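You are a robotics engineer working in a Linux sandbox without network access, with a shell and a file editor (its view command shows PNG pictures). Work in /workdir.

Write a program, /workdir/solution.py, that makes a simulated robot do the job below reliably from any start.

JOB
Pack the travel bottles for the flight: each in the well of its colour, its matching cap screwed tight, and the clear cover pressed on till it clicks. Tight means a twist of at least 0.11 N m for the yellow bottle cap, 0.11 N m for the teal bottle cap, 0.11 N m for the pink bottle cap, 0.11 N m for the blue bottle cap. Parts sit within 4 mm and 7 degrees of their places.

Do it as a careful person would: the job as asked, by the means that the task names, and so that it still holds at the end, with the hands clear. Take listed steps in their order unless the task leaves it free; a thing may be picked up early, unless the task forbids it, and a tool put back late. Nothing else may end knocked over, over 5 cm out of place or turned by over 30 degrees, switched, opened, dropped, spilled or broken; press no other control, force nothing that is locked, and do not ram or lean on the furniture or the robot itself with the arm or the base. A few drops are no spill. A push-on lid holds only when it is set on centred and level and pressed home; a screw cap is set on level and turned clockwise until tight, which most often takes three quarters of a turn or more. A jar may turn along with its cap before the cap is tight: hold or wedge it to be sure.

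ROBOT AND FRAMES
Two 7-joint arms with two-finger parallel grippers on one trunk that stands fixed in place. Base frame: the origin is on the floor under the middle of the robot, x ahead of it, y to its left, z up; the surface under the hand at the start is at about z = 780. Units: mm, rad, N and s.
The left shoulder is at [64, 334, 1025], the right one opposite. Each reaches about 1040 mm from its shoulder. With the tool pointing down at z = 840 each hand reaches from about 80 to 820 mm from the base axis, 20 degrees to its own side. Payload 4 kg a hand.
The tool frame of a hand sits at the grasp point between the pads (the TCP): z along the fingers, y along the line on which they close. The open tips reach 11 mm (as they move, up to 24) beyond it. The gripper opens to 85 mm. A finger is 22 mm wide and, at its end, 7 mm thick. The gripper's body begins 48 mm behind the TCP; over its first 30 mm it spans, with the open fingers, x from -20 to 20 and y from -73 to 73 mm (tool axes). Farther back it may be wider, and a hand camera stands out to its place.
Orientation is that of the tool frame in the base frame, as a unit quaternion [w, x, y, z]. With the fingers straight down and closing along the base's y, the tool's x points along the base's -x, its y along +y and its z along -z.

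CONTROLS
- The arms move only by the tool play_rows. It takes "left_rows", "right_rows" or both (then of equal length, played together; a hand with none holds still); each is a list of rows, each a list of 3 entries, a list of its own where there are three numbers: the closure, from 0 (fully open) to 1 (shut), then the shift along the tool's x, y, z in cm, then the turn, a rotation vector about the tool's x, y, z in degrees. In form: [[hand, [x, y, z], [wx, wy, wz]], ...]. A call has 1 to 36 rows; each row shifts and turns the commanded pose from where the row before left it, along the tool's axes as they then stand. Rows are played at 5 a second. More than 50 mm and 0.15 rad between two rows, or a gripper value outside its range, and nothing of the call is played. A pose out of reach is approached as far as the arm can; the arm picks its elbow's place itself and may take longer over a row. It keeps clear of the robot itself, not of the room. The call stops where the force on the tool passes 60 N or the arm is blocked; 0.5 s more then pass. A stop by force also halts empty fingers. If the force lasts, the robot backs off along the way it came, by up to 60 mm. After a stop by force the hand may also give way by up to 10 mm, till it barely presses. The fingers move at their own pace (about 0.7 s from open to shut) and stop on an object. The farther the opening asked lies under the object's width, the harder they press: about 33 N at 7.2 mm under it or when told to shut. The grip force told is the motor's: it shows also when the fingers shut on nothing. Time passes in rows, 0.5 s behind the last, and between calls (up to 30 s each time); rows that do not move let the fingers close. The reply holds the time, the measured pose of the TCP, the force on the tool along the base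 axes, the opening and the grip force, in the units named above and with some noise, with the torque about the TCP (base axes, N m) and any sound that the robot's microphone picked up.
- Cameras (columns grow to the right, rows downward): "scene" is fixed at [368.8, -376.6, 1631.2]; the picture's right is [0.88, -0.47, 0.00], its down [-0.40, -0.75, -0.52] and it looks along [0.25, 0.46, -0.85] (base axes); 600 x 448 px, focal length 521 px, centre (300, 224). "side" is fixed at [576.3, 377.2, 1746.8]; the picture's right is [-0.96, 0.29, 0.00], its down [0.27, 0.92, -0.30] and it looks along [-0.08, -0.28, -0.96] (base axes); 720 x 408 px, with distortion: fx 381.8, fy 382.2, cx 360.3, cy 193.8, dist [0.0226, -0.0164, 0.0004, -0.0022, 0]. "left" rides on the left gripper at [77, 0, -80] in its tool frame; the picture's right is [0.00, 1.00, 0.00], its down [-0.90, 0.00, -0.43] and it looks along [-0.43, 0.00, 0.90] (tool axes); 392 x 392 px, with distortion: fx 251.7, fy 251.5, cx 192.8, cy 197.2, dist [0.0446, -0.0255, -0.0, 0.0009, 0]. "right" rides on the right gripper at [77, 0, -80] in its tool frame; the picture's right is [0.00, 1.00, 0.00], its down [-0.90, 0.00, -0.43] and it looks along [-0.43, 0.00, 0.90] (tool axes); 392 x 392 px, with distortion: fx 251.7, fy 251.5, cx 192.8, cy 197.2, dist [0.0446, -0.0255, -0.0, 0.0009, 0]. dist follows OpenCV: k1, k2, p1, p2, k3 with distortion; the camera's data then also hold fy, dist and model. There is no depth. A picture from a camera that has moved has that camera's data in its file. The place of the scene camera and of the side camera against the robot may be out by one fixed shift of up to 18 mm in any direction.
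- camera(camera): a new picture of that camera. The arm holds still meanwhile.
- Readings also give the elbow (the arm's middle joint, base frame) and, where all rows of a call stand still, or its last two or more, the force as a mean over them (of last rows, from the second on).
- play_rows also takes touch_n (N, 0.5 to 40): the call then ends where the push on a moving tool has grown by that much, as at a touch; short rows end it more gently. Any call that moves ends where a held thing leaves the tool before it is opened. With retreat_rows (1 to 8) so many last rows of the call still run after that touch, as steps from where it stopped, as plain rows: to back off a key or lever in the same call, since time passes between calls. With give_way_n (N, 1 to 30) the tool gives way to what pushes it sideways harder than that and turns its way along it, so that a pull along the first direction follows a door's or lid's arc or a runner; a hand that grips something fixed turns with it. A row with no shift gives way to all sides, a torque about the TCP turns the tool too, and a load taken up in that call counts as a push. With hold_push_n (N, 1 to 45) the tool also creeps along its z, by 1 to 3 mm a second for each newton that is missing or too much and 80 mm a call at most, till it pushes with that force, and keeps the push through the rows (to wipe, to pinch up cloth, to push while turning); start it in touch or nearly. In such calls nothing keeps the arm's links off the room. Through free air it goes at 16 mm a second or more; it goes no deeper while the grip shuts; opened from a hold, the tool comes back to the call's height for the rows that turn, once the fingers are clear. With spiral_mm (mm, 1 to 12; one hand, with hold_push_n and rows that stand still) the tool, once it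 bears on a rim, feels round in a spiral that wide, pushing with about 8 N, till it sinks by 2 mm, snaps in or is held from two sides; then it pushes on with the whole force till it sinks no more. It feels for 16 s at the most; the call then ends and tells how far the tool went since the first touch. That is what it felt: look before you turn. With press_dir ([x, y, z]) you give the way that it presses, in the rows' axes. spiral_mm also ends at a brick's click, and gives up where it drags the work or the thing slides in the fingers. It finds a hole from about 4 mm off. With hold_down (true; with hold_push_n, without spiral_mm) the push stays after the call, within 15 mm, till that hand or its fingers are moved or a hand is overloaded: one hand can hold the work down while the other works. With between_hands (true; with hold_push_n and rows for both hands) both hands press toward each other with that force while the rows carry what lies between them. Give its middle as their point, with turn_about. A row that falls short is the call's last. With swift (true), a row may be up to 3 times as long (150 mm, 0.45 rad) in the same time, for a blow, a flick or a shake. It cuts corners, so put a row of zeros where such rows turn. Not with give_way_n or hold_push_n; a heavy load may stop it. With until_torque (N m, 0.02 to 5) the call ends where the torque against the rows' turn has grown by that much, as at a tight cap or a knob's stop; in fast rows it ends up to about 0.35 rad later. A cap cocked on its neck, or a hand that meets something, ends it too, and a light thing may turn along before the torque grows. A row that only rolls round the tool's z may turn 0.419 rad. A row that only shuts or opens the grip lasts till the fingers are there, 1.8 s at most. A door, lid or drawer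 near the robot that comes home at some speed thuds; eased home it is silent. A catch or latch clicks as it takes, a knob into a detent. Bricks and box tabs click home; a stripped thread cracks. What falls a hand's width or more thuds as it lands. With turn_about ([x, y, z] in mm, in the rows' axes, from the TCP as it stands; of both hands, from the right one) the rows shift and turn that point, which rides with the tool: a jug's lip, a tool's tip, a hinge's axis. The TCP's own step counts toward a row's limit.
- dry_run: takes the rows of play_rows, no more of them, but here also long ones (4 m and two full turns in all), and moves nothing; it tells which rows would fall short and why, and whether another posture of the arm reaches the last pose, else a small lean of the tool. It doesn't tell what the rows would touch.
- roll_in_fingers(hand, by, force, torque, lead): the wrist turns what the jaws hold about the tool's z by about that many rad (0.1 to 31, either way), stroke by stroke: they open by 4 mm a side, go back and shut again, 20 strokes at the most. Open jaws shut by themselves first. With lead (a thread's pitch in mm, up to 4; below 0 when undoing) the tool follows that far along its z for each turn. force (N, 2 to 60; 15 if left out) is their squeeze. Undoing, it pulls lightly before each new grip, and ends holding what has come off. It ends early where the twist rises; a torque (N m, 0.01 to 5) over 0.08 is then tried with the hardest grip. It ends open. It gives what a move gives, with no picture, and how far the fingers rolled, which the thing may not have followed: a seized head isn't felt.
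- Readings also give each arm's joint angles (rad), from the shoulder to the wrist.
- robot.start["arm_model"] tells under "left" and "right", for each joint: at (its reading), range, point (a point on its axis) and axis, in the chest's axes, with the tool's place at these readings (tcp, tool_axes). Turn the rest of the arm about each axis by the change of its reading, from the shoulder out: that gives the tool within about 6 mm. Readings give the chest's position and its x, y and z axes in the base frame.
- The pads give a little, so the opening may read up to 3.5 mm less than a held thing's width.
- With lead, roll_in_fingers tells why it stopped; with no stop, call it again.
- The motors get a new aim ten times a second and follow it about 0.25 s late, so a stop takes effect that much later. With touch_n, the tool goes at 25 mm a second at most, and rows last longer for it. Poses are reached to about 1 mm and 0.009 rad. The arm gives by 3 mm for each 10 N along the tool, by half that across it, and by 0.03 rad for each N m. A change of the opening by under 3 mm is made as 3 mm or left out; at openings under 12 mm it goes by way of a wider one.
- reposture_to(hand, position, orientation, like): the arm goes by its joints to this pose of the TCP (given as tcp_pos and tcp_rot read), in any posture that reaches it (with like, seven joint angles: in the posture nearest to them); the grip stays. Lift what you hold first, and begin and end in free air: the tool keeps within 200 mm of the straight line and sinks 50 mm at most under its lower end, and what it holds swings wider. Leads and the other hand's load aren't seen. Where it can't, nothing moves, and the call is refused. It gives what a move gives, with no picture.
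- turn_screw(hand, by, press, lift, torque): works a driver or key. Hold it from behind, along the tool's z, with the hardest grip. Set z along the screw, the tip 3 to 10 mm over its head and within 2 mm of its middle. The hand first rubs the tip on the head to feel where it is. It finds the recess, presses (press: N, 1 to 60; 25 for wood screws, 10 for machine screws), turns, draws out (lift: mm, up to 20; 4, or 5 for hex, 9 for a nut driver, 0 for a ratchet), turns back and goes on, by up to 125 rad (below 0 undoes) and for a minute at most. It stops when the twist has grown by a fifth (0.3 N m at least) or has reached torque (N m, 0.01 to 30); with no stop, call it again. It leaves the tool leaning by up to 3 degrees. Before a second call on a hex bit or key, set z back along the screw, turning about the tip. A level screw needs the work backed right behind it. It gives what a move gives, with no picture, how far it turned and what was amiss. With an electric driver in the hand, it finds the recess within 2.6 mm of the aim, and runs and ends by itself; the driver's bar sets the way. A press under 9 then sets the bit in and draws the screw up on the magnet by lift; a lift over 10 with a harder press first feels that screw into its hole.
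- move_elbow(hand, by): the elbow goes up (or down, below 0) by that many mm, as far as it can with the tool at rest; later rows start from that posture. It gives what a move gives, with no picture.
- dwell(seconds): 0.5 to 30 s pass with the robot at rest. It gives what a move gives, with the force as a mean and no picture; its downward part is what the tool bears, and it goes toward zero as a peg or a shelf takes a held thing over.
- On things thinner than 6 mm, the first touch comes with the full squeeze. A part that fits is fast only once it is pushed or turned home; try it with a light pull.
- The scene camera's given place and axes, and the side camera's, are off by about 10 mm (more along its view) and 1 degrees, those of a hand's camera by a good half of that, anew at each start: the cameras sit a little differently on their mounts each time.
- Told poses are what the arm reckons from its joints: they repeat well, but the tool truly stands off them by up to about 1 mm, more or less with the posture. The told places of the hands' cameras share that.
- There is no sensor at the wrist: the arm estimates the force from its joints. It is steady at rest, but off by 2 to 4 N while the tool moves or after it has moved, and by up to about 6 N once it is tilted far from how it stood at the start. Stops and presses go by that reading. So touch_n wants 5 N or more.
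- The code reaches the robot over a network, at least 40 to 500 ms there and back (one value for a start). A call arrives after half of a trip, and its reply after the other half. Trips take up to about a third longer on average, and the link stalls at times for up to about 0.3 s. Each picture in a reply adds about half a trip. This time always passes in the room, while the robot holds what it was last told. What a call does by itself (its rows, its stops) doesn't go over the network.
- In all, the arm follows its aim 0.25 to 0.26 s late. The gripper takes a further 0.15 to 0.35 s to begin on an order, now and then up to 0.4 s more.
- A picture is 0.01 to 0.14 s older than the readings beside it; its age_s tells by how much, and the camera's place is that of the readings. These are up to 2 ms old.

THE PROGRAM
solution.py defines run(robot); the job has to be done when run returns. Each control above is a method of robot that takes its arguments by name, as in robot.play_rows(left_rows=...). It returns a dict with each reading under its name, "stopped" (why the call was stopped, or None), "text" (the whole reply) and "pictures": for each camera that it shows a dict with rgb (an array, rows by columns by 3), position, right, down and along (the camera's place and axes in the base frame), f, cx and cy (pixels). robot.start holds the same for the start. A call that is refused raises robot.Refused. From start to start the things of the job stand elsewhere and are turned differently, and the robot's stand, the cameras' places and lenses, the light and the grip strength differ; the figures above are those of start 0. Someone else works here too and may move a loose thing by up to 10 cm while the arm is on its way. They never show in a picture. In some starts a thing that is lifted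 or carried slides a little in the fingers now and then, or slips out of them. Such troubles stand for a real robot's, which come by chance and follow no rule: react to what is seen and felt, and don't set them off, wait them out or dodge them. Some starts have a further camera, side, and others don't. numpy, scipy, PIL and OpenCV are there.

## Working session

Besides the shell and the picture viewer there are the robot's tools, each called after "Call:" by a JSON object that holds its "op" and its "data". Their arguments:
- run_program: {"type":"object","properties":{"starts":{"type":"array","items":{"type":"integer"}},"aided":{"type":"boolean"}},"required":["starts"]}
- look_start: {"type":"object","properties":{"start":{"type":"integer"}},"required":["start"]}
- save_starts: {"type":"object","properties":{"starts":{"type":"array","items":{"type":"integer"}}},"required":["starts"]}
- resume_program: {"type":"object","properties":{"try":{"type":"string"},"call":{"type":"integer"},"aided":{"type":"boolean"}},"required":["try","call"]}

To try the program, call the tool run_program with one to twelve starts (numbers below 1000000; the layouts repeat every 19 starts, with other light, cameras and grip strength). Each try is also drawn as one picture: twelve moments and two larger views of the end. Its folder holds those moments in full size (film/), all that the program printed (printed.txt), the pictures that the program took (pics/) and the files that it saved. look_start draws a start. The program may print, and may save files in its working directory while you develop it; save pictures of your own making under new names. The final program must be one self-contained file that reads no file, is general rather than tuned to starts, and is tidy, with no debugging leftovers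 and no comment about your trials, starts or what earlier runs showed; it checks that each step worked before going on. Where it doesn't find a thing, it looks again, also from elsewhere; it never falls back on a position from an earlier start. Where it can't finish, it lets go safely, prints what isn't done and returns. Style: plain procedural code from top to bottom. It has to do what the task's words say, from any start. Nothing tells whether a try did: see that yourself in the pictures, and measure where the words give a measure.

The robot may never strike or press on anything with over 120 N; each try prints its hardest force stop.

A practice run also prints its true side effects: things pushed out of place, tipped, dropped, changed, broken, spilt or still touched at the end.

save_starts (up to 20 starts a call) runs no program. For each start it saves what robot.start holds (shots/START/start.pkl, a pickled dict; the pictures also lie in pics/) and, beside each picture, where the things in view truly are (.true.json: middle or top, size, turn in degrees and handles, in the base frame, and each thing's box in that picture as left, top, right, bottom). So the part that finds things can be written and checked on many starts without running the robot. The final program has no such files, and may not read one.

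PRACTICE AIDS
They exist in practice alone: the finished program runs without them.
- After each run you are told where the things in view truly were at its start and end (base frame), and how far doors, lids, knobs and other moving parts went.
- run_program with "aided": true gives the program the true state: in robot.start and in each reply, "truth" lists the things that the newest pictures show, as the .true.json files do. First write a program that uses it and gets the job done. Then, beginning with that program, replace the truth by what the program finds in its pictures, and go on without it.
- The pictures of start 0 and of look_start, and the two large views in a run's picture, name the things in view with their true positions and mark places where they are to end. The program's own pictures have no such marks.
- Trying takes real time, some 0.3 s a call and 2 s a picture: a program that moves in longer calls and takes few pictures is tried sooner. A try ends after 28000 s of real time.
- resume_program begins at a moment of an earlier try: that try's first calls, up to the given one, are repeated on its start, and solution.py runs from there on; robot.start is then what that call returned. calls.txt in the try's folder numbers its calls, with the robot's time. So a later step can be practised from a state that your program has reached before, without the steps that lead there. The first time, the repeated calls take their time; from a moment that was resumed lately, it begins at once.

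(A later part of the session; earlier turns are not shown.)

```bash
cd /workdir && cat src/c_motion.py
```

```text
# ---------------------------------------------------------------- the arms

SIDES = {'left': 1, 'right': -1}
UPPER_ARM, FOREARM, WRIST_TO_TCP = 421, 314, 309.5
REACH = np.array([265, 722])            # of the wrist from the shoulder
HAND_CAMERA = np.array([77, 0, -80])    # in the tool frame
POINTING_DOWN = rigid(turn=(180, 0, 0))
FULLY_OPEN = 85


def tool_pose(place, yaw=0, lean=0):
    """Tool pointing down, its camera toward yaw, its tip leaning that way by lean."""
    return posed(place, yaw, -lean) @ POINTING_DOWN


def order(job, control, **arguments):
    """Call one of the robot's controls and keep its readings."""
    try:
        reply = getattr(job.robot, control)(**arguments)
    except job.robot.Refused as refusal:
        raise Trouble(f'{control} was refused: {refusal}')
    job.readings.update(reply)
    return reply


def tool(job):
    pose = rigid(job.readings[job.hand + '_tcp_pos'])
    pose[:3, :3] = Rotation.from_quat(np.roll(job.readings[job.hand + '_tcp_rot'], -1)).as_matrix()
    return pose


def shoulder(job, hand):
    return np.add(job.readings['chest position'], (60, 330 * SIDES[hand], 0))


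def nearest_hand(job, place):
    return min(SIDES, key=lambda hand: norm(shoulder(job, hand) - place) - 60 * (hand == job.hand))


def wrist(job, hand, pose):
    """The wrist as seen from the shoulder."""
    return apply(pose, (0, 0, -WRIST_TO_TCP)) - shoulder(job, hand)


def in_reach(job, hand, pose):
    return REACH[0] < norm(wrist(job, hand, pose)) < REACH[1]


def wrist_bend(job, hand, pose):
    """The angle between the forearm and the tool, with the elbow up."""
    arm = wrist(job, hand, pose)
    cosine = (FOREARM ** 2 + arm @ arm - UPPER_ARM ** 2) / (2 * FOREARM * norm(arm))
    slope = angle_between(arm, (0, 0, 1)) + np.degrees(np.arccos(np.clip(cosine, -1, 1)))
    return angle_between(posed((0, 0, 0), heading(arm), slope)[:3, 2], pose[:3, 2])


def leaned_into_reach(job, pose):
    """The pose, with the tool leaned about its TCP as little as its reach takes."""
    away = pose[:3, 3] - shoulder(job, job.hand)
    cosines = (away @ away + WRIST_TO_TCP ** 2 - REACH ** 2) / (2 * norm(away) * WRIST_TO_TCP)
    angle = angle_between(pose[:3, 2], away)
    excess = angle - np.clip(angle, *np.degrees(np.arccos(cosines.clip(-1, 1))))
    axis = np.cross(pose[:3, 2], away) @ pose[:3, :3]
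    return pose @ rigid(turn=excess * axis / norm(axis))


def coordinates(job, hand, pose):
    """Place and yaw, pitch and roll of a tool pose, the yaw on the wrist's side of its end stop."""
    yaw, pitch, roll = Rotation.from_matrix((pose @ POINTING_DOWN)[:3, :3]).as_euler('ZYX', degrees=True)
    ahead = heading(wrist(job, hand, pose))
    return np.r_[pose[:3, 3], ahead + (yaw - ahead + 180) % 360 - 180, pitch, roll]


def way(job, start, end, step, turn=7.5):
    """Reachable tool poses from start on to end, each at most a row from the one before."""
    first, last = coordinates(job, job.hand, start), coordinates(job, job.hand, end)
    fewest = int(max(norm((last - first)[:3]) / step, norm((last - first)[3:]) / turn)) + 1
    for count in range(fewest, 4 * fewest + 4):
        poses = [leaned_into_reach(job, posed(at[:3], at[3], at[4]) @ rigid(turn=(180 + at[5], 0, 0)))
                 for at in np.linspace(first, last, count + 1)[1:]]
        if all(norm(row(a, b, 0)[2]) < turn + .5 for a, b in zip([start] + poses, poses)):
            break
    return poses


def ways(job, stops, step=42):
    return [pose for start, end in zip(stops, stops[1:]) for pose in way(job, start, end, step)]


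def row(start, end, width):
    change = inv(start) @ end
    return [1 - width / FULLY_OPEN, (change[:3, 3] / 10).tolist(),
            Rotation.from_matrix(change[:3, :3]).as_rotvec(degrees=True).tolist()]


def rows_through(job, stops, rest=0, step=42):
    """The rows that lead the working hand through these poses, as arguments for one call each."""
    poses = [tool(job)] + ways(job, [tool(job), *stops], step)
    poses += poses[-1:] * rest
    rows = [row(a, b, job.width[job.hand]) for a, b in zip(poses, poses[1:])]
    return [{job.hand + '_rows': rows[first:first + 36]} for first in range(0, len(rows), 36)]


def move(job, *stops, width=None, rest=0, step=42, **watch):
    """Take the working hand through these poses. A stop that was not watched for is trouble."""
    job.width[job.hand] = width or job.width[job.hand]
    for rows in rows_through(job, stops, rest, step):
        reply = order(job, 'play_rows', **rows, **watch)
        if reply['stopped'] and not (watch and 'asked' in reply['stopped']):
            raise Trouble(reply['stopped'])
        if reply['stopped']:
            return reply
    if stops and 'out of reach' in reply['text'] and norm((tool(job) - stops[-1])[:3, 3]) > 3:
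        raise Trouble('the arm fell short of its aim')
    return reply


def pressed(job, pose, depth):
    """The aim that presses straight down from a pose: the arm gives way upward and a little outward."""
    outward = (pose[:3, 3] - shoulder(job, job.hand)) * (1, 1, 0)
    return rigid(-.2 * depth * outward / norm(outward)) @ raised(pose, -depth)


def hand_balls(width):
    """The gripper with its camera and wrist as balls in the tool frame: rows of x, y, z, radius."""
    finger = [(x, width / 2 + 5, z, 7) for x in (-5, 5) for z in (12, 0, -12)]
    finger += [(0, width / 2 + 8, -30, 14), (0, width / 8 + 41, -62, 22)]
    body = [(0, 0, -95, 42), (0, 0, -140, 45), (0, 0, -190, 50), (0, 0, -250, 55), (80, 0, -92, 30), (55, 0, -115, 25)]
    return np.vstack([finger, np.multiply(finger, (1, -1, 1, 1)), body])


def underside(pose, balls):
    return (apply(pose, balls[:, :3])[:, 2] - balls[:, 3]).min()


def clearance(job, pose, balls, apart_from):
    """The least gap between balls that ride on a pose and the known things."""
    centres, gaps = apply(pose, balls[:, :3]), [np.inf]
    for name, at in {**job.things, **seated(job.things.get('caddy'), job.inside)}.items():
        if name != apart_from:
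            local = (centres - at[:3, 3]) @ at[:3, :3]
            gaps += [(norm(local - local.clip(solid.min(0), solid.max(0)), axis=1) - balls[:, 3]).min()
                     for solid in SOLIDS[kind_of(name)]]
    return min(gaps)


def clear_height(job, pose):
    """The least height at which the tool, posed like this, passes over everything with its load."""
    balls = hand_balls(job.width[job.hand])
    if job.load:
        box = list(product(*[np.linspace(-size / 2, size / 2, size // 25 + 2) for size in SIZE[kind_of(job.load)]]))
        balls = np.vstack([balls, np.c_[apply(job.grip, box), np.zeros(len(box))]])
    pose = raised(pose, job.level + (18 if job.load else 140) - underside(pose, balls))
    while clearance(job, pose, balls, job.load) < 14:
        pose = raised(pose, 10)
    return pose[2, 3]


def route(job, goal):
    """Stops that lead over the things to a pose. A load stays low, going around them if it can."""
    start, routes = tool(job), []
    x, y = (start - goal)[:2, 3]
    for detour in [], [rigid((x, 0, 0)) @ goal], [rigid((0, y, 0)) @ goal]:
        poses = [start] + ways(job, [start, *detour, goal])
        least = [start[2, 3]] + [0] * (len(poses) - 2) + [goal[2, 3]]
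        heights = np.maximum(least, [clear_height(job, pose) for pose in poses])
        heights = maximum_filter1d(heights, 5 if job.load else 2 * len(poses))
        routes.append(((heights - heights.min() + 20).sum(), poses, heights))
    _, poses, heights = min(routes, key=lambda option: option[0])
    return [raised(pose, height - pose[2, 3]) for pose, height in zip(poses, heights)] + [goal]


def travel(job, goal, width=None):
    """Go to a pose over the top of things, by way of a fresh posture where this one will not do."""
    for _ in range(2):
        trials = (order(job, 'dry_run', **rows) for rows in rows_through(job, route(job, goal))[:1])
        if wound_up(job) or any('would fall short' in trial['text'] for trial in trials):
            reposture(job)
        *over, goal = route(job, goal)
        if width and width != job.width[job.hand]:
            move(job, over.pop(0))
        move(job, *over, goal, width=width, rest=1)
        if not wound_up(job):
            break


def wound_up(job):
    """Whether the shoulder or wrist of an empty hand has swung round toward the end of its range."""
    return not job.load and any(np.abs(job.readings[job.hand + '_joint angles'][0:5:2]) > (1.7, 1.7, 2.2))


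def parking(job):
    return tool_pose(shoulder(job, job.hand) + (430, 150 * SIDES[job.hand], 75))


def reposture(job):
    """Rise, and park by the joints, with the elbow up and the wrist in mid range."""
    pose, (x, y, z, yaw, _, _) = parking(job), coordinates(job, job.hand, tool(job))
    with suppress(Trouble):
        move(job, tool_pose((x, y, max(z, pose[2, 3])), yaw))
    with suppress(Trouble):
        order(job, 'reposture_to', hand=job.hand, position=pose[:3, 3].tolist(), like=[0, .3, 0, 1.3, 0, 1.5, 0],
              orientation=np.roll(Rotation.from_matrix(pose[:3, :3]).as_quat(), 1).tolist())


def use(job, hand):
    """Make this the working hand; the other one waits at its side."""
    if hand != job.hand:
        travel(job, parking(job), FULLY_OPEN)
    job.hand = hand


# ---------------------------------------------------------------- looking

SEEN = .5   # the score from which a thing counts as found


def look(job):
    """A view from the working hand: its picture, maps and camera, and what its fingers hide."""
    picture = order(job, 'camera', camera=job.hand)['pictures'][job.hand]
    if job.hand not in job.cast:
        job.cast[job.hand] = colour_cast([picture, job.robot.start['pictures'].get(job.hand, picture)])
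    view = mounted(job, dict(picture, hand=job.hand, maps=colour_maps(picture['rgb'], job.cast[job.hand])))
    half, back = job.readings[job.hand + '_opening'] / 2, 9 if job.load else -11
    fingers = [np.array(list(product((back, front), (side * half, side * (half + thick)), along)))
               for side in (-1, 1)
               for front, thick, along in ((11, 12, (-18, 21 - half ** 2 / 180)), (14, 40, (-50, -16)))]
    border = np.pad(np.zeros(np.subtract(picture['rgb'].shape[:2], 6), np.uint8), 3, constant_values=1)
    return dict(view, hidden=silhouette(view, tool(job), fingers, 3) | border)


def mounted(job, view):
    return dict(view, from_base=inv(camera_pose(view) @ job.mount[view['hand']]))


def look_at(job, point, distance, yaw=0, lean=17):
    """Look at a point, which shows just clear of the fingers; the default lean looks straight down."""
    travel(job, tool_pose(point, yaw, lean) @ rigid(-HAND_CAMERA - distance * np.array([-.29, 0, .957])), FULLY_OPEN)
    return look(job)


def locate(job, view, name, candidates):
    """Note where the view shows a thing, if it does."""
    score, pose = best_pose(view, name, candidates, job.inside * (name == 'caddy'))
    if score > SEEN:
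        job.things[name] = right_way_up(view, pose, job.things[name]) if kind_of(name) == 'cap' else pose
    return score > SEEN


def survey(job):
    """Look over the whole table."""
    job.overview = []
    for hand in sorted(SIDES, key=lambda hand: hand != job.hand):
        use(job, hand)
        for x, y in (680, 70), (470, 70), (470, 340), (680, 320):
            job.overview.append(look_at(job, (x + job.aside, (y + job.aside) * SIDES[hand], job.level), 410))
    job.aside = 60 - job.aside


def search_overview(job, name):
    """Note where the last survey shows a thing best, if it does."""
    views = [mounted(job, view) for view in job.overview]
    score, pose = max((best_pose(view, name, guesses(view, name, job.level)) for view in views),
                      key=lambda result: result[0])
    if score > SEEN:
        job.things[name] = pose
    return score > SEEN


def calibrate(job, hand):
    """Find how the hand's camera sits on its mount, from views of the caddy from several sides."""
    use(job, hand)
    views, sightings, side = [], [], SIDES[hand]
    for short, *sight in ((-40, 310, 0, 17), (0, 240, -75 * side, 15), (0, 250, 50 * side, 5), (0, 270, 0, 38),
                          (130, 290, 0, 17), (0, 220, 0, 5)):
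        views.append(look_at(job, job.things['caddy'][:3, 3] - (short, 0, 0), *sight))
        rough = slid(views[-1], 'caddy', job.things['caddy'], 45)[1]
        sightings.append(refined(views[-1:], 'caddy', rough, (20, 20, 20, 1, 1, 5), reach=6)[1])

    def mount(x):
        return job.mount[hand] @ rigid(x[:3], x[3:6])

    def caddy(x):
        return job.things['caddy'] @ posed(x[6:9], x[9])

    def apparent(x):
        return [inv(view['from_base']) @ inv(camera_pose(view) @ mount(x)) @ caddy(x) for view in views]

    x, _ = fit(views, 'caddy', apparent, (10, 10, 15, 1, 1, 1, 30, 30, 30, 5), guide=sightings)
    if min(likeness(view, 'caddy', pose)[0] for view, pose in zip(views, apparent(x))) < .65:
        raise Trouble(f'the views of the {hand} camera disagree')
    job.mount[hand], job.things['caddy'] = mount(x), caddy(x)
    job.level = job.things['caddy'][2, 3] - SIZE['caddy'][2] / 2
    return True


def home(job, name):
    return job.things['caddy'] @ seat(name)


def is_home(job, name):
    off = inv(home(job, name)) @ job.things[name]
    return norm(off[:2, 3]) < 4.5 and -9 < off[2, 3] < 4 and tilt(off) < 7


def sighted(job, name, place):
    """Look straight down on a place; note where the thing is, if it shows."""
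    use(job, nearest_hand(job, place))
    view = look_at(job, (place[0], place[1], job.level), 340 if name == 'cover' else 275)
    seats = [colour + ' bottle' for colour in WELLS] if kind_of(name) == 'bottle' else [name] * (name != 'caddy')
    candidates = [(job.things[name], 15)] + [(home(job, seat), 6) for seat in seats]
    return locate(job, view, name, candidates + guesses(view, name, job.level))


def find(job, name):
    """Get a fresh pose of a thing: from over its last place, else from around, else by a survey."""
    places = [job.things[name][:3, 3] + (x, y, 0) for x, y in ((0, 0), (-100, 0), (0, 120), (0, -120), (70, 0))
              if name in job.things]
    place = next((place for place in places if sighted(job, name, place)), None)
    if place is None:
        survey(job)
        if not search_overview(job, name):
            raise Trouble(f'the {name} is not to be seen')
    if place is None or norm((job.things[name][:3, 3] - place)[:2]) > 25:
        if not sighted(job, name, job.things[name][:3, 3]):
            raise Trouble(f'the {name} is not to be seen from close by')
```

```bash
cd /workdir && cat src/d_task.py
```

```text
# ---------------------------------------------------------------- taking and putting

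GRIP_WIDTH = {'bottle': 36, 'cap': 29, 'cover': 60}
SPINS = {'bottle': range(0, 360, 90), 'cap': range(0, 360, 15), 'cover': (90, 270)}
FITTING_LEANS = {'bottle': (0, 10, 20, 30), 'cap': (0, 10, 20), 'cover': (20, 30, 37, 44)}
SHIFTING_LEANS = (0, 15, -15, 30, -30, 45, -45, 70, -70, 90, -90, 110, -110, 135, -135)
STRAIGHT_RUN = {'bottle': 40, 'cap': 30, 'cover': 110}  # over a goal, to be reached without leaning


def grasp(kind, spin, lean):
    """The tool's pose in the frame of the thing that it grips."""
    height, depth = {'bottle': (14, 10), 'cap': (4 if abs(lean) < 90 else 0, 14), 'cover': (54, 9)}[kind]
    return tool_pose((0, 0, height), spin, lean) @ rigid((0, 0, -depth - 3 * (abs(lean) in (45, 135))))


def effort(job, hand, pose, name, gap):
    """How awkward a tool pose is, the fingers this much wider than the thing; infinite if barred."""
    across, above = -SIDES[hand] * pose[1, 3], raised(pose, STRAIGHT_RUN[kind_of(name)])
    if abs(pose[2, 1]) > .5 or pose[2, 2] > -.55 or across > 290:
        return np.inf
    if not (in_reach(job, hand, pose) and in_reach(job, hand, above)):
        return np.inf
    arm = wrist(job, hand, pose)
    least_bend, most_bend = wrist_bend(job, hand, pose), wrist_bend(job, hand, raised(pose, 110))
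    twist = abs(coordinates(job, hand, pose)[3] - heading(arm))
    balls = hand_balls(GRIP_WIDTH[kind_of(name)] + gap)
    room = min(clearance(job, pose, balls, name), underside(pose, balls[balls[:, 3] > 10]) - job.level)
    from_other_arm = norm(wrist(job, next(other for other in SIDES if other != hand), pose)[:2])
    if twist > 135 or least_bend < 10 or most_bend > 112 or room < -3 or from_other_arm < 320:
        return np.inf
    failures = sum(used == hand and norm((pose - tried) * (50, 50, 50, 1)) < 25 for used, tried in job.tried[name])
    excesses = (3 * (15 - room), (30 - least_bend) / 2, (most_bend - 95) / 2, 25 * (failures - 1),
                (norm(arm) - 690) / 4, (400 - norm(arm)) / 8, (across - 120) / 10)
    return twist / 10 + 100 * abs(pose[2, 1]) + np.maximum(excesses, 0).sum()


def plan(job, name, start, goals, leans):
    """The easiest (hand, grasp to take it by, goal, grasp as it is at the goal), or None."""
    kind, options = kind_of(name), []
    rolls = [rigid(turn=(roll, 0, 0)) for roll in ((0, 14, -14) if kind == 'bottle' else (0,))]
    for hand, lean in product(SIDES, leans):
        grasps = [grasp(kind, spin, lean) for spin in SPINS[kind]]
        rolled = [one @ roll for one in grasps for roll in rolls]
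        taking = [effort(job, hand, start @ one, name, 20) for one in rolled]
        for goal in goals if min(taking) < np.inf else []:
            putting = [effort(job, hand, goal @ one, name, 9) for one in grasps]
            cost = min(taking) + min(putting) + abs(lean) / 4 + norm((goal - start)[:3, 3]) / 30
            options.append((cost, hand, rolled[np.argmin(taking)], goal, grasps[np.argmin(putting)]))
    best = min(options, key=lambda option: option[0], default=[np.inf])
    return best[1:] if best[0] < np.inf else None


def free_spots(job, name):
    """Plain, empty places that both hands reach, those nearest to the thing's home first."""
    patch = np.array([(x, y, 0) for x, y in product(range(-40, 41, 4), repeat=2) if np.hypot(x, y) <= 40])
    room = max(SIZE[kind_of(name)]) / 2 + 35
    found = []
    for x, y in product(range(380, 601, 20), range(-180, 181, 30)):
        if clearance(job, rigid((x, y, job.level + 10)), np.zeros((1, 4)), name) > room:
            for view in (mounted(job, view) for view in job.overview):
                at = pixels(view, rigid((x, y, job.level)), patch)[None]
                if not sample(view['hidden'], at).any() and norm(sample(view['maps']['tint'], at)[0].std(0)) < .06:
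                    found.append((x, y))
                    break
    return sorted(found, key=lambda spot: norm(home(job, name)[:2, 3] - spot))


def plan_shift(job, name):
    """A plan that leaves a thing upright on a free spot, or else lying so that it can be stood up."""
    _, width, height = SIZE[kind_of(name)]
    places = free_spots(job, name)
    places = places[:3] + places[3::max(1, len(places) // 5)]
    along = heading(job.things['caddy'][:3, 0])
    upright = [posed((*at, job.level + height / 2), along + turn) for at in places for turn in (0, 30, -30)]
    standing_up = plan(job, name, job.things[name], upright, SHIFTING_LEANS)
    if standing_up:
        return standing_up
    tipped = rigid(turn=(90, 0, 0) if name == 'cover' else (0, 90, 0))
    lying = [posed((*at, job.level + width / 2), along + turn) @ tipped for at in places for turn in (0, 180)]
    lying = [pose for pose in lying if plan(job, name, pose, upright[::4], (45, -45))]
    return plan(job, name, job.things[name], lying, SHIFTING_LEANS)


def holds(job, kind):
    return abs(job.readings[job.hand + '_opening'] + 1 - GRIP_WIDTH[kind]) < 4


def grip(job, name):
    move(job, width=GRIP_WIDTH[kind_of(name)] - 14, rest=2)
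    if not holds(job, kind_of(name)):
        raise Trouble(f'the fingers did not get the {name}')


def reach_in(job, pose):
    move(job, pose @ rigid((0, 0, -50)), pose, touch_n=10)
    if norm((tool(job) - pose)[:3, 3]) > 5:
        raise Trouble('the hand met something on its way down')


def take(job, name, hand, taking, putting):
    """Grip a thing, after a last look at it from just above."""
    kind = kind_of(name)
    use(job, hand)
    travel(job, job.things[name] @ taking @ rigid((0, 0, -65)), GRIP_WIDTH[kind] + 22)
    view = look(job)
    pose = max((slid(view, name, raised(job.things[name], z), 8) for z in (0, -6)), key=lambda result: result[0])[1]
    job.things[name] = followed(view, name, pose, 2, (10, 10, 2, .5, .5, .5 if kind == 'cap' else 4))
    reach_in(job, job.things[name] @ taking)
    grip(job, name)
    job.load, job.grip = name, inv(putting)


def carry(job, goal, back, up):
    """Bring the load over a goal, short of it by back; see how it sits in the fingers by then."""
    name, pose = job.load, goal @ inv(job.grip)
    move(job, raised(tool(job), 25), step=12)
    travel(job, rigid(back * np.cross(pose[:3, 1], (0, 0, 1)) + (0, 0, up)) @ pose)
    if not holds(job, kind_of(name)):
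        raise Trouble(f'the {name} slipped out of the fingers')
    view = look(job)
    measure_grip(job, view)
    return behind(view, {name: tool(job) @ job.grip})


def measure_grip(job, view):
    """Fit the load's pose in the tool frame: it may have slid down between the pads."""
    pads = posed(tool(job)[:3, 3], heading(tool(job)[:3, 0]))
    name = 'held bottle' if kind_of(job.load) == 'bottle' else job.load
    fits = [refined([view], name, raised(tool(job) @ job.grip, -slide), (.5, 1, 4, .1, .1, .2), pads, 5)
            for slide in (0, 5)]
    job.grip = inv(tool(job)) @ max(fits, key=lambda result: result[0])[1]


def lower(job, goal, below=6):
    """Lower the load till it rests at the goal or this far below. Where it catches, feel to the sides."""
    pose = goal @ inv(job.grip)
    move(job, *route(job, pose)[:-1], rest=1)
    for attempt, (x, y) in enumerate([(0, 0), (-2, 0), (2, 0), (0, 2), (0, -2), (0, 0)]):
        if attempt:
            move(job, raised(tool(job), 6), rigid((x, y, tool(job)[2, 3] + 6 - pose[2, 3])) @ pose, rest=1)
        if not move(job, rigid((x, y, -below - 4)) @ pose, touch_n=6)['stopped']:
            raise Trouble(f'the {job.load} found nothing to rest on')
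        job.things[job.load] = tool(job) @ job.grip
        if tool(job)[2, 3] < pose[2, 3] + 6:
            return
    raise Trouble(f'the {job.load} does not go down to its place')


def release(job, kind):
    """Open the fingers a little and draw them back."""
    job.load = None
    move(job, width=GRIP_WIDTH[kind] + 9, rest=2)
    move(job, tool(job) @ rigid((0, 0, -55)), step=20, rest=1)


def set_down(job, goal):
    """Stand the load on a free spot, be that on the board or on the table beside it."""
    carry(job, goal, 0, 25)
    lower(job, goal, BOARD_THICKNESS + 6)
    release(job, kind_of(job.load))


def draw_clear(job, name):
    """Pinch a hemmed-in cap any way round, or a lying bottle by its neck, and slide it into the open."""
    kind, thing = kind_of(name), job.things[name]
    place, gap, turns = (apply(thing, (0, 0, 42)), -8, 2) if kind == 'bottle' else (thing[:3, 3], 16, 24)
    yaws = heading(thing[:3, 2]) + np.arange(turns) * 360 / turns
    options = [(hand, tool_pose(place, yaw, lean) @ rigid((0, 0, -14)))
               for hand, yaw, lean in product(SIDES, yaws, (0, 20, -20, 40))]
    hand, pose = min(options, key=lambda option: effort(job, *option, name, gap))
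    if kind == 'cover' or effort(job, hand, pose, name, gap) == np.inf:
        raise Trouble(f'no hand can take the {name} as it lies')
    job.tried[name].append((hand, pose))
    use(job, hand)
    travel(job, pose @ rigid((0, 0, -65)), GRIP_WIDTH[kind] + gap)
    reach_in(job, pose)
    move(job, width=12, rest=2)
    shifts = [rigid(45 * posed((0, 0, 0), yaw)[:3, 0]) for yaw in range(0, 360, 30)]
    away = max(shifts, key=lambda shift: clearance(job, shift @ thing, np.zeros((1, 4)), name))
    move(job, away @ raised(tool(job), 2), step=10)
    job.things[name] = away @ thing
    release(job, kind)


def fetch(job, name):
    """Take a thing so that it can be put home. If it first has to be shifted, do only that."""
    askew = kind_of(name) == 'cap' and 45 < abs(tilt(job.things[name]) - 90) < 80
    if askew:
        job.things[name] = posed(job.things[name][:3, 3], 0, 180 * (tilt(job.things[name]) > 90))
    direct = not askew and plan(job, name, job.things[name], [home(job, name)], FITTING_LEANS[kind_of(name)])
    chosen = direct or plan_shift(job, name)
    if not chosen:
        draw_clear(job, name)
        return False
    hand, taking, goal, putting = chosen
    job.tried[name] += [(hand, job.things[name] @ taking), (hand, goal @ putting)]
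    take(job, name, hand, taking, putting)
    if not direct:
        set_down(job, goal)
    return bool(direct)


def get_clear(job):
    """After trouble: put down what the hand still holds, and draw it back."""
    name = job.load
    if name:
        job.things[name] = tool(job) @ job.grip
    if name and holds(job, kind_of(name)):
        move(job, raised(tool(job), 20), step=10)
    if name and holds(job, kind_of(name)):
        rest = job.level + SIZE[kind_of(name)][2] / 2
        goals = [posed((*at, rest), heading(job.things[name][:3, 0])) for at in free_spots(job, name)]
        goals = [goal for goal in goals if effort(job, job.hand, goal @ inv(job.grip), name, 9) < np.inf]
        for goal in goals[:1]:
            with suppress(Trouble):
                travel(job, raised(goal, 30) @ inv(job.grip))
        if not move(job, raised(tool(job), job.level - tool(job)[2, 3]), touch_n=6)['stopped']:
            raise Trouble(f'the {name} could not be put down')
        job.things[name] = tool(job) @ job.grip
    job.load = None
    move(job, width=min(max(job.width[job.hand], job.readings[job.hand + '_opening'] + 10), FULLY_OPEN), rest=2)
    if tool(job)[2, 3] < job.level + 150:
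        with suppress(Trouble):
            move(job, tool(job) @ rigid((0, 0, -55)), step=20)


# ---------------------------------------------------------------- the steps of the job

THREAD_PITCH = 3
TIGHT = .3          # N m to stop at: well over the 0.11 asked for and over the reading's noise
THREAD_END = 720    # the turn from where a cap is laid on to where it bottoms
STROKE = 128
BEARING = 10        # how far the aim is sunk while turning, so that the caddy does not turn along
ON_THE_LEVEL = (10, 10, .3, .1, .1, 3)  # how a thing may have moved that still stands where it stood


def track_caddy(job, view):
    job.things['caddy'] = followed(view, 'caddy', job.things['caddy'], 12, ON_THE_LEVEL, job.inside)


def seat_bottle(job, name):
    """Stand a bottle in its well."""
    find(job, name)
    if not is_home(job, name):
        if not fetch(job, name):
            return False
        track_caddy(job, carry(job, home(job, name), 15, 105 if job.inside else 45))
        lower(job, home(job, name))
        release(job, 'bottle')
        job.things[name] = followed(look(job), name, home(job, name), 6, ON_THE_LEVEL)
        if not is_home(job, name):
            raise Trouble(f'the {name} does not stand in its well')
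    job.inside.append(name)
    return True


def neck_of(job, view, name):
    """Where the view shows that a cap has to go: on the mouth of its bottle."""
    bottle = home(job, colour_of(name) + ' bottle')
    return followed(view, 'mouth', bottle, 5, (3, 3, .01, .01, .01, .01)) @ inv(bottle) @ home(job, name)


def seat_cap(job, name):
    """Lay a cap level on the neck of its bottle."""
    find(job, name)
    if not is_home(job, name):
        if not fetch(job, name):
            return False
        view = carry(job, home(job, name), 25, 32)
        track_caddy(job, view)
        lower(job, neck_of(job, view, name))
        release(job, 'cap')
        job.turned[name] = 0
    return True


def turn_cap(job, name, axis, by, pace):
    """Turn the gripped cap clockwise, bearing down on it; whether its torque stopped the wrist."""
    start = tool(job)
    arc = [axis @ posed((0, 0, -THREAD_PITCH * angle / 360), -angle) @ inv(axis) @ start
           for angle in np.linspace(0, by, int(by / pace) + 2)]
    bearing_down = [pressed(job, pose, BEARING) for pose in arc]
    stopped = move(job, *bearing_down, arc[-1], until_torque=TIGHT)['stopped']
    job.turned[name] += heading(start[:3, 0]) - heading(tool(job)[:3, 0])
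    return bool(stopped)


def stroke(job, name, axis):
    """One stroke of the wrist, slow toward the thread's end; whether the cap is tight.

    The arm's own friction can set off the torque stop too. So a stop counts only if it comes
    again at once, and short of the thread's end only if it keeps coming.
    """
    end, stops = job.turned[name] + STROKE, 0
    while stops or job.turned[name] < end - 8:
        before, free = job.turned[name], THREAD_END - 15 - job.turned[name]
        by, pace = (min(end - before, free), 4) if free > 4 and not stops else (24, .75)
        stopped = turn_cap(job, name, axis, by, pace)
        stops = stopped * (1 + stops * (job.turned[name] - before < 4))
        if stops >= (2 if job.turned[name] > THREAD_END else 6):
            return True
    return False


def screw_cap(job, name):
    """Screw a cap down on its bottle till it is tight."""
    def axis():
        return raised(rigid(home(job, name)[:3, 3]), -THREAD_PITCH * min(job.turned[name], THREAD_END) / 360)

    use(job, min(SIDES, key=lambda hand: norm(shoulder(job, hand) - axis()[:3, 3])))
    first = heading(axis()[:3, 3] - shoulder(job, job.hand)) + STROKE / 2
    lean = next((lean for lean in range(0, 30, 3) if in_reach(job, job.hand, axis() @ grasp('cap', first, lean))), 30)
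    travel(job, raised(axis(), 45) @ grasp('cap', 0, lean), GRIP_WIDTH['cap'] + 14)
    view = look(job)
    track_caddy(job, behind(view, {name: axis()}))
    job.things[name] = followed(view, name, axis(), 6, ON_THE_LEVEL)
    if not is_home(job, name):
        raise Trouble(f'the {name} does not lie on its bottle')
    move(job, raised(axis(), 25) @ grasp('cap', first, lean))
    tight = False
    while not tight:
        if job.turned[name] > THREAD_END + 400:
            job.turned[name] = 0
            raise Trouble(f'the {name} turns without getting tight')
        move(job, axis() @ grasp('cap', first, lean))
        grip(job, name)
        tight = stroke(job, name, axis())
        move(job, width=GRIP_WIDTH['cap'] + 9, rest=2)
    release(job, 'cap')
    job.things[name] = followed(look(job), name, axis(), 4, ON_THE_LEVEL)
    job.inside.append(name)
    return True


def close_bottle(job, name):
    return seat_cap(job, name) and screw_cap(job, name)


def press_cover(job, name):
    """Set the cover on the caddy and press, harder each time, till it clicks."""
    find(job, name)
    lies_on = is_home(job, name)
    if not fetch(job, name):
        return False
    if not lies_on:
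        track_caddy(job, carry(job, home(job, name), 125, 16))
        job.readings['heard'] = ''
        lower(job, home(job, name))
    job.load = None
    for depth in 22, 32, 42, 52:
        move(job, pressed(job, tool(job), depth), tool(job), step=4)
        if 'snap' in job.readings['heard']:
            release(job, 'cover')
            job.inside.append(name)
            return True
    raise Trouble('the cover did not click')


def persist(job, step, subjects):
    """Repeat a step till it is done for all subjects; one that keeps failing waits for the others.

    After trouble, get clear and see where the caddy is.
    """
    pending, attempts = list(subjects), defaultdict(int)
    last = Trouble('a thing could not be brought within reach')
    while pending:
        subject = min(pending, key=lambda one: attempts[one] // 5)
        attempts[subject] += 1
        if attempts[subject] > 15:
            raise last
        try:
            if job.in_doubt:
                get_clear(job)
                find(job, 'caddy')
                job.in_doubt = False
            if step(job, subject):
                pending.remove(subject)
        except Trouble as trouble:
            last, job.in_doubt = trouble, True


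def run(robot):
    job = SimpleNamespace(robot=robot, readings=dict(robot.start, heard=''), hand=None, load=None, grip=None,
                          width=dict.fromkeys(SIDES, FULLY_OPEN), mount=dict.fromkeys(SIDES, np.eye(4)), cast={},
                          level=780 + BOARD_THICKNESS, overview=[], aside=0, things={}, inside=[], in_doubt=False,
                          turned=defaultdict(float), tried=defaultdict(list))
    bottles, caps = [colour + ' bottle' for colour in WELLS], [colour + ' cap' for colour in WELLS]
    try:
        for job.hand in SIDES:
            reposture(job)
        survey(job)
        job.in_doubt = not search_overview(job, 'caddy')
        persist(job, calibrate, SIDES)
        for name in bottles + caps + ['cover']:
            search_overview(job, name)
        persist(job, seat_bottle, bottles)
        persist(job, close_bottle, caps)
        persist(job, press_cover, ['cover'])
    except Trouble as trouble:
        print(f'Stopped: {trouble}. Not done:', ', '.join(name for name in bottles + caps + ['cover'] if name not in job.inside))
    with suppress(Trouble):
        get_clear(job)
        travel(job, parking(job), FULLY_OPEN)
```

```bash
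cd /workdir && cat src/a_head.py src/b_vision.py
```

```text
"""Pack the travel bottles: bottles into their wells, caps screwed tight, cover clicked on.

Lengths are mm and angles degrees. A pose is a 4 x 4 matrix in the base frame; the frame of a
thing sits in the middle of its box, z up.
"""
from collections import defaultdict
from contextlib import suppress
from itertools import product
from types import SimpleNamespace

import cv2
import numpy as np
from numpy.linalg import inv, norm
from scipy.ndimage import maximum_filter1d
from scipy.spatial.transform import Rotation


class Trouble(Exception):
    """A step did not work out."""


# ---------------------------------------------------------------- geometry

def rigid(shift=(0, 0, 0), turn=(0, 0, 0)):
    """Pose from a shift and a rotation vector."""
    pose = np.eye(4)
    pose[:3, :3] = cv2.Rodrigues(np.radians(np.array(turn, float)))[0]
    pose[:3, 3] = shift
    return pose


def posed(place, yaw=0, tip=0):
    """Pose of a thing that is turned by yaw and tipped toward its own x."""
    return rigid(place, (0, 0, yaw)) @ rigid(turn=(0, tip, 0))


def apply(pose, points):
    return np.asarray(points) @ pose[:3, :3].T + pose[:3, 3]


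def raised(pose, by):
    return rigid((0, 0, by)) @ pose


def angle_between(a, b):
    return np.degrees(np.arccos(np.clip(np.dot(a, b) / (norm(a) * norm(b)), -1, 1)))


def tilt(pose):
    return angle_between(pose[:3, 2], (0, 0, 1))


def heading(vector):
    return np.degrees(np.arctan2(vector[1], vector[0]))


def rings(*levels, x=0):
    """Corner points of rounded rectangles, each given as (length, width, radius, z)."""
    arc = np.radians(np.add.outer([0, 90, 180, 270], np.linspace(0, 90, 9))).ravel()
    side = np.repeat([[1, 1], [-1, 1], [-1, -1], [1, -1]], 9, axis=0)
    return np.vstack([np.c_[side[:, 0] * (length / 2 - radius) + radius * np.cos(arc) + x,
                            side[:, 1] * (width / 2 - radius) + radius * np.sin(arc),
                            np.full(len(arc), z)] for length, width, radius, z in levels])


def discs(diameter, *heights):
    return rings(*[(diameter, diameter, diameter / 2, z) for z in heights])


# ---------------------------------------------------------------- the things

WELLS = {'yellow': -84, 'teal': -28, 'pink': 28, 'blue': 84}    # along the caddy's x
SIZE = {'caddy': (244, 70, 32), 'cover': (240, 68, 127), 'bottle': (36, 36, 90), 'cap': (29, 29, 20)}
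BOARD_THICKNESS = 9
BOTTLE_BODY = rings((29, 29, 2, -45), (36, 36, 4, -42), (36, 36, 4, 21), (20.5, 20.5, 4, 29.5))
BOTTLE_NECK = np.vstack([discs(16.7, 29.5, 42), discs(15.5, 45)])
CAP_BODY = discs(28.9, -10, 9.7)
CADDY_PLATE = rings((244, 70, 1, -16), (244, 70, 1, -8))
COVER_HANDLE = rings((60, 14, 5, 36.5), (56, 12, 5, 63.5))
SOLIDS = {'bottle': [BOTTLE_BODY, BOTTLE_NECK], 'cap': [CAP_BODY],
          'caddy': [rings((244, 70, 1, -16), (232, 58, 1, 16))],
          'cover': [rings((240, 68, 8, -63.5), (240, 68, 8, 36.5)), COVER_HANDLE]}

# Per colour: its hue in the opponent plane, the hue's relative spread, and the saturations over
# which a pixel comes to count as a pale bottle and as a vivid cap or well.
SHADES = {'yellow': (80, .11, (.05, .17), (.40, .80)), 'teal': (212, .40, (.03, .18), (.25, .60)),
          'pink': (-12, .40, (.01, .11), (.17, .36)), 'blue': (249, .17, (.11, .23), (.28, .55))}
OPPONENT = np.float32([[1, -1, 0], [1, 1, -2]] / np.sqrt([[2], [6]]))
FELT_TINT = np.float32([-.025, -.09])


def kind_of(name):
    return name.split()[-1]


def colour_of(name):
    return name.split()[0]


def seat(name):
    """Where a thing belongs, in the caddy's frame; a cap as it lies on the neck before it is turned."""
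    return rigid((WELLS.get(colour_of(name), 0), 0, {'bottle': 37, 'cap': 81.5, 'cover': 55.5}[kind_of(name)]))


def outlines_of(name):
    """Convex parts whose outlines show a thing: (points, map, sign of the step inward or 0 for any edge)."""
    colour, kind = colour_of(name), kind_of(name)
    if name == 'held bottle':
        return [(BOTTLE_BODY, 'light', 0), (BOTTLE_NECK, 'light', 0)]
    if kind == 'bottle':
        return [(BOTTLE_BODY, name, 1), (BOTTLE_NECK, name, 1)]
    if kind == 'cap':
        return [(CAP_BODY, name, 1)]
    if kind == 'mouth':
        return [(discs(3.6, 45), 'light', -1)]
    if kind == 'bore':
        return [(discs(19, -10), 'shade', -1)]
    if kind == 'cover':
        return [(rings((240, 68, 7, 33.5), (240, 68, 7, 36)), 'light', 1),
                (rings((240.5, 68.5, 7, -63.5), (240.5, 68.5, 7, -56)), 'light', 1), (COVER_HANDLE, 'light', 1)]
    return [(rings(level, x=x), colour + ' rim', sign) for colour, x in WELLS.items()
            for level, sign in (((48, 48, 7, 16), 1), ((38.4, 38.4, 4, 13.6), -1))]


def creases_of(name):
    """Edges within a thing's outline. They show or not, as the light falls, and only aid the fit."""
    return {'bottle': outlines_of('mouth'), 'cap': [(discs(28.8, 9.7), 'shade', 0)],
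            'caddy': [(CADDY_PLATE, 'light', 1)]}.get(kind_of(name), [])


# ---------------------------------------------------------------- pictures

def ramp(value, zero, one):
    return np.clip((value - zero) / (one - zero), 0, 1)


def colour_cast(pictures):
    """A camera's tint, taken from the commonest greyish colour that it sees: the felt."""
    small = np.vstack([cv2.resize(p['rgb'], (49, 49), interpolation=cv2.INTER_AREA) for p in pictures])
    logs = np.log(small.reshape(-1, 3) + 6.)
    tints, felt = logs @ OPPONENT.T, FELT_TINT
    for spread in (.15, .1, .1, .06, .06, .04, .04):
        weight = np.exp(-.5 * ((tints - felt) ** 2).sum(1) / spread ** 2) * (logs.mean(1) > 3.7) + 1e-9
        felt = weight @ tints / weight.sum()
    return np.float32(felt - FELT_TINT)


def colour_maps(rgb, cast):
    """Maps in which each kind of outline shows as a step of about 1."""
    smooth = cv2.GaussianBlur(np.float32(rgb), (0, 0), .7)
    logs = np.log(smooth + 6) - cast @ OPPONENT
    tint = logs @ OPPONENT.T
    maps = {'light': 1.5 * logs.min(2), 'shade': 1.5 * logs.max(2), 'tint': tint}
    for colour, (hue, spread, pale, vivid) in SHADES.items():
        along, across = np.float32(rigid(turn=(0, 0, hue))[:2, :2].T)
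        saturation = tint @ along
        match = ramp(abs(tint @ across) / (.012 + spread * abs(saturation)), 1.5, .6)
        maps[colour + ' cap'] = match * ramp(saturation, *vivid)
        maps[colour + ' rim'] = match * ramp(saturation, pale[1], vivid[1]) * smooth.max(2) / np.median(smooth)
        tinted = match * ramp(saturation, *pale) * ramp(smooth.max(2), 25, 50) * ramp(smooth[..., 0], 255, 248)
        maps[colour + ' bottle'] = tinted * (1 - maps[colour + ' cap']) + .5 * maps['light']
        maps[colour] = cv2.medianBlur(tinted * (1 - cv2.dilate(maps[colour + ' cap'], None, iterations=2)), 5)
    return maps


def camera_pose(picture):
    pose = rigid(picture['position'])
    pose[:3, :3] = Rotation.from_matrix(np.c_[picture['right'], picture['down'], picture['along']]).as_matrix()
    return pose


def pixels(view, pose, points):
    """Where the points of a thing at this pose show in a view."""
    seen = apply(view['from_base'] @ pose, points)
    flat = seen[..., :2] / np.maximum(seen[..., 2:], 5)
    r2 = np.minimum((flat ** 2).sum(-1, keepdims=True), 1.5)
    k1, k2, p1, p2 = view.get('dist', np.zeros(5))[:4]
    flat = flat * (1 + k1 * r2 + k2 * r2 ** 2 + 2 * (flat @ [p2, p1])[..., None]) + r2 * [p2, p1]
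    return flat * [view['f'], view.get('fy', view['f'])] + [view['cx'], view['cy']]


def point_at(view, pixel, z):
    """The point at height z that shows at a pixel."""
    lens = np.array([[view['f'], 0, view['cx']], [0, view.get('fy', view['f']), view['cy']], [0, 0, 1]])
    flat = cv2.undistortPoints(np.float64([[pixel]]), lens, np.float64(view.get('dist', np.zeros(5))))
    eye = inv(view['from_base'])
    ray = eye[:3, :3] @ np.append(flat, 1)
    return eye[:3, 3] + ray * (z - eye[2, 3]) / min(ray[2], -.05)


def sample(image, at):
    return cv2.remap(image, np.float32(at), None, cv2.INTER_LINEAR, borderMode=cv2.BORDER_REPLICATE)


def silhouette(view, pose, solids, grown=0):
    mask = np.zeros(view['rgb'].shape[:2], np.uint8)
    for solid in solids:
        cv2.fillConvexPoly(mask, cv2.convexHull(np.int32(pixels(view, pose, solid).round())), 1)
    return cv2.dilate(mask, None, iterations=grown)


def seated(caddy, names):
    return {name: caddy @ seat(name) for name in names}


def behind(view, things):
    """The view with the given things counted among what hides the sight."""
    masks = [silhouette(view, pose, SOLIDS[kind_of(name)], 3) for name, pose in things.items()]
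    return dict(view, hidden=np.max(masks + [view['hidden']], axis=0))


def traces(view, pose, parts, most=200):
    """Per part, samples along its outline: (points, pixels, outward normals, which are in sight)."""
    corners = [np.float32(pixels(view, pose, points)) for points, _, _ in parts]
    for (points, _, _), at in zip(parts, corners):
        seen = apply(view['from_base'] @ pose, points)
        first = cv2.convexHull(np.float32(seen[:, :2] / np.maximum(seen[:, 2:], 5)), returnPoints=False).ravel()
        second = np.roll(first, -1)
        side = at[second] - at[first]
        length = norm(side, axis=1) + 1e-6
        ends = np.cumsum(length)
        stops = np.linspace(0, ends[-1], int(np.clip(ends[-1] / 2.5, 16, most)), endpoint=False)
        k = np.searchsorted(ends, stops + 1e-3).clip(0, len(ends) - 1)
        share = ((ends[k] - stops) / length[k])[:, None]
        on = points[first[k]] * share + points[second[k]] * (1 - share)
        where = pixels(view, pose, on)
        visible = sample(view['hidden'], where[None])[0] == 0
        if np.ptp(points[:, 2]) == 0:
            visible &= inv(view['from_base'] @ pose)[2, 3] / points[0, 2] > 1
        if points is BOTTLE_BODY or points is BOTTLE_NECK:
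            other = cv2.convexHull(corners[points is BOTTLE_BODY])
            visible &= [cv2.pointPolygonTest(other, tuple(pixel), True) < -1 for pixel in where]
        yield on, where, (side[:, ::-1] * [1, -1] / length[:, None])[k], visible


def likeness(view, name, pose, shifts=np.zeros((1, 2))):
    """How much of a thing's outline shows (up to 1), for each shift of it in the picture."""
    parts, total, count = outlines_of(name), np.zeros(len(shifts)), 1e-6
    for (_, key, sign), (_, at, out, visible) in zip(parts, traces(view, pose, parts, 44)):
        count += visible.sum() + .25 * sample(view['hidden'], at[None]).sum()
        if visible.any():
            at, out, image = at[visible] + shifts[:, None], 2.5 * out[visible], view['maps'][key]
            total += np.tanh(4 * sign * (sample(image, at - out) - sample(image, at + out))).sum(1)
    return total / count


def edges_near(view, pose, parts, reach):
    """The nearest fitting edge across each outline sample: rows of point, normal, offset, weight."""
    found, steps = [np.zeros((0, 7))], np.arange(-2 * reach - 1, 2 * reach + 1.1, .5)
    middles = steps[2:-2]
    for (_, key, sign), (on, at, out, visible) in zip(parts, traces(view, pose, parts)):
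        across = at[:, None] + steps[:, None] * out[:, None]
        profile, colours = sample(view['maps'][key], across), np.float32(sample(view['rgb'], across))
        change = norm(colours[:, :-4] - colours[:, 4:], axis=2)
        fall = np.maximum(sign * (profile[:, :-4] - profile[:, 4:]), 0)
        fall = fall if sign else change / (colours[:, 2:-2].mean(2) + 10)
        best = (fall * np.exp(-.5 * (middles / reach) ** 2)).argmax(1)
        peak = change ** 4 * (abs(middles - middles[best, None]) < 2.1) + 1e-6
        offset = (at * out).sum(1) + peak @ middles / peak.sum(1)
        found.append(np.c_[on, out, offset, ramp(fall[np.arange(len(at)), best], .05, .35)][visible])
    return np.vstack(found)


def fit(views, name, poses_for, spread, reach=4, guide=None):
    """Fit a thing's edges. poses_for(x) gives its pose for each view; x is expected within spread."""
    parts, x, stiffness = outlines_of(name) + creases_of(name), np.zeros(len(spread)), np.float64(spread) ** -2
    for reach in np.geomspace(reach, 1.3, 7):
        edges = [edges_near(view, pose, parts, reach) for view, pose in zip(views, guide or poses_for(x))]

        def misses(x):
            return np.concatenate([(pixels(view, pose, e[:, :3]) * e[:, 3:5]).sum(1) - e[:, 5]
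                                   for view, pose, e in zip(views, poses_for(x), edges)])

        miss, trust = misses(x), .5 * np.concatenate([e[:, 6] for e in edges])
        slope = np.array([(misses(x + nudge) - miss) / .01 for nudge in .01 * np.eye(len(x))])
        weight = trust / reach ** 2
        for _ in range(6):
            step = -np.linalg.solve(slope * weight @ slope.T + np.diag(stiffness), slope * weight @ miss + stiffness * x)
            weight = trust / (1 + ((miss + step @ slope) / (.4 * reach)) ** 2)
        x, guide = x + step, None
    return x, 2 * weight.sum() / (len(weight) + 1)


def refined(views, name, pose, spread, frame=None, reach=4):
    """The pose fitted to the views; spread bounds its shift and turn along the axes of frame."""
    frame = rigid(pose[:3, 3]) if frame is None else frame
    local = inv(frame) @ pose

    def poses_for(x):
        return [frame @ rigid(x[:3], x[3:]) @ local] * len(views)

    x, agreement = fit(views, name, poses_for, spread, reach)
    return agreement, poses_for(x)[0]


def slid(view, name, pose, reach):
    """(likeness, pose) after the best level shift of a thing by up to reach."""
    distance = norm((view['from_base'] @ pose)[:3, 3])
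    steps = np.arange(0, min(reach * view['f'] / distance, 60), 2.)
    shifts = np.array(list(product(np.r_[steps, -steps[1:]], repeat=2)))
    scores = likeness(view, name, pose, shifts)
    middle = np.vstack([points for points, _, _ in outlines_of(name)]).mean(0)
    place = apply(pose, middle)
    target = point_at(view, pixels(view, pose, middle) + shifts[scores.argmax()], place[2])
    return scores.max(), rigid(target - place) @ pose


def followed(view, name, pose, reach, spread, contents=()):
    """The exact pose of a thing that should be within reach of the given one."""
    pose = slid(view, name, pose, reach)[1]
    pose = refined([behind(view, seated(pose, contents))], name, pose, spread, reach=3)[1]
    if likeness(view, name, pose)[0] < (.3 if contents else .4):
        raise Trouble(f'the {name} does not show where it should')
    return pose


def spots(view, image, size, z, count):
    """Points at height z where an image has its strongest blobs of about this size."""
    sigma = .3 * size * view['f'] / (inv(view['from_base'])[2, 3] - z)
    blobs = (cv2.GaussianBlur(image, (0, 0), sigma) - cv2.GaussianBlur(image, (0, 0), 2.5 * sigma)) * (1 - view['hidden'])
    rows, columns = np.nonzero((blobs == cv2.dilate(blobs, np.ones((15, 15)))) & (blobs > .04))
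    return [point_at(view, (columns[k], rows[k]), z) for k in np.argsort(-blobs[rows, columns])[:count]]


def guesses(view, name, level):
    """Ways in which a thing may rest where the view shows its colour: (pose, reach of the search)."""
    kind, maps = kind_of(name), view['maps']
    if kind == 'caddy':
        return [(posed(at, yaw) @ rigid((-WELLS['pink'], 0, -16)), 24)
                for at in spots(view, maps['pink rim'], 60, level + 32, 3) for yaw in range(0, 360, 4)]
    if kind == 'cover':
        white = maps['light'] - 4 * norm(maps['tint'] - FELT_TINT / 2, axis=2)
        white = np.maximum(white, np.percentile(white, 65))
        return [(posed(handle, yaw) @ rigid(turn=(roll, 0, 0)) @ rigid((0, 0, -55)), 22)
                for roll, height, turn in ((0, 118, 180), (90, 34, 360))
                for handle in spots(view, white, 24, level + height, 6) for yaw in range(0, turn, 3)]
    level -= BOARD_THICKNESS / 2
    if kind == 'cap':
        ways = [(0, 0)] + list(product(range(0, 360, 45), (24, 90)))
        return [(posed(at, *way), 8) for at in spots(view, maps[name], 30, level + 12, 3) for way in ways]
    pale = maps[colour_of(name)] * (1 - maps[colour_of(name) + ' cap'])
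    return ([(posed(at, yaw), 25) for at in spots(view, pale, 40, level + 50, 4) for yaw in range(0, 90, 15)]
            + [(posed(at, yaw, 90), 40) for at in spots(view, pale, 40, level + 18, 4) for yaw in range(0, 360, 12)])


FREEDOM = {'caddy': (20, 20, 3, .01, .01, 5), 'cover': (20, 20, 3, .5, .5, 5),
           'bottle': (20, 20, 4, 1, 1, 15), 'cap': (20, 20, 4, .3, .3, 15)}


def credit(view, name, pose):
    """Up to 1, as a thing at this pose would be in sight and has its own colour there."""
    kind, colour, maps = kind_of(name), colour_of(name), view['maps']
    rim = np.vstack([at for _, at, _, _ in traces(view, pose, outlines_of(name))])
    in_sight = ramp(sample(view['hidden'], rim[None]).mean(), .6, .15)
    inside = silhouette(view, pose, SOLIDS[kind]) > view['hidden']
    if colour not in WELLS or not inside.any():
        return in_sight
    if kind == 'cap':
        return in_sight * ramp(maps[name][inside].mean(), .2, .5)
    around = silhouette(view, pose, SOLIDS[kind], 8) > silhouette(view, pose, SOLIDS[kind], 2)
    own = maps[colour][inside].mean()
    rival = max([maps[other][inside].mean() for other in WELLS if other != colour])
    brighter = ramp(maps['light'][inside] - np.median(maps['light'][around]), 0, .4)
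    filled = np.maximum(maps[colour][inside], brighter).mean() - maps[colour][around].mean() / 2
    return in_sight * ramp(own - rival, 0, .1) * ramp(filled, .3, .7)


def best_pose(view, name, candidates, contents=()):
    """(score, pose) of the best of several guesses, each slid and the leading ones fitted."""
    ranked = sorted((slid(view, name, *guess) for guess in candidates), key=lambda result: -result[0])
    ranked = [(score, pose) for score, pose in ranked[:40] if score > .3 and credit(view, name, pose) > .3]
    results = [(0, None)]
    for _, pose in ranked[:3] + [result for result in ranked[3:13] if result[0] > ranked[0][0] - .08]:
        agreement, pose = refined([behind(view, seated(pose, contents))], name, pose, FREEDOM[kind_of(name)])
        results.append((credit(view, name, pose) * (agreement + likeness(view, name, pose)[0]) / 2, pose))
    return max(results, key=lambda result: result[0])


def right_way_up(view, cap, before):
    """A cap's pose, turned over if its bore shows on top. On its side, it faces as it did before."""
    return max((cap, cap @ rigid(turn=(180, 0, 0))),
               key=lambda pose: 4 * likeness(view, 'bore', pose)[0] + pose[2, 2] + .3 * pose[:3, 2] @ before[:3, 2])
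```

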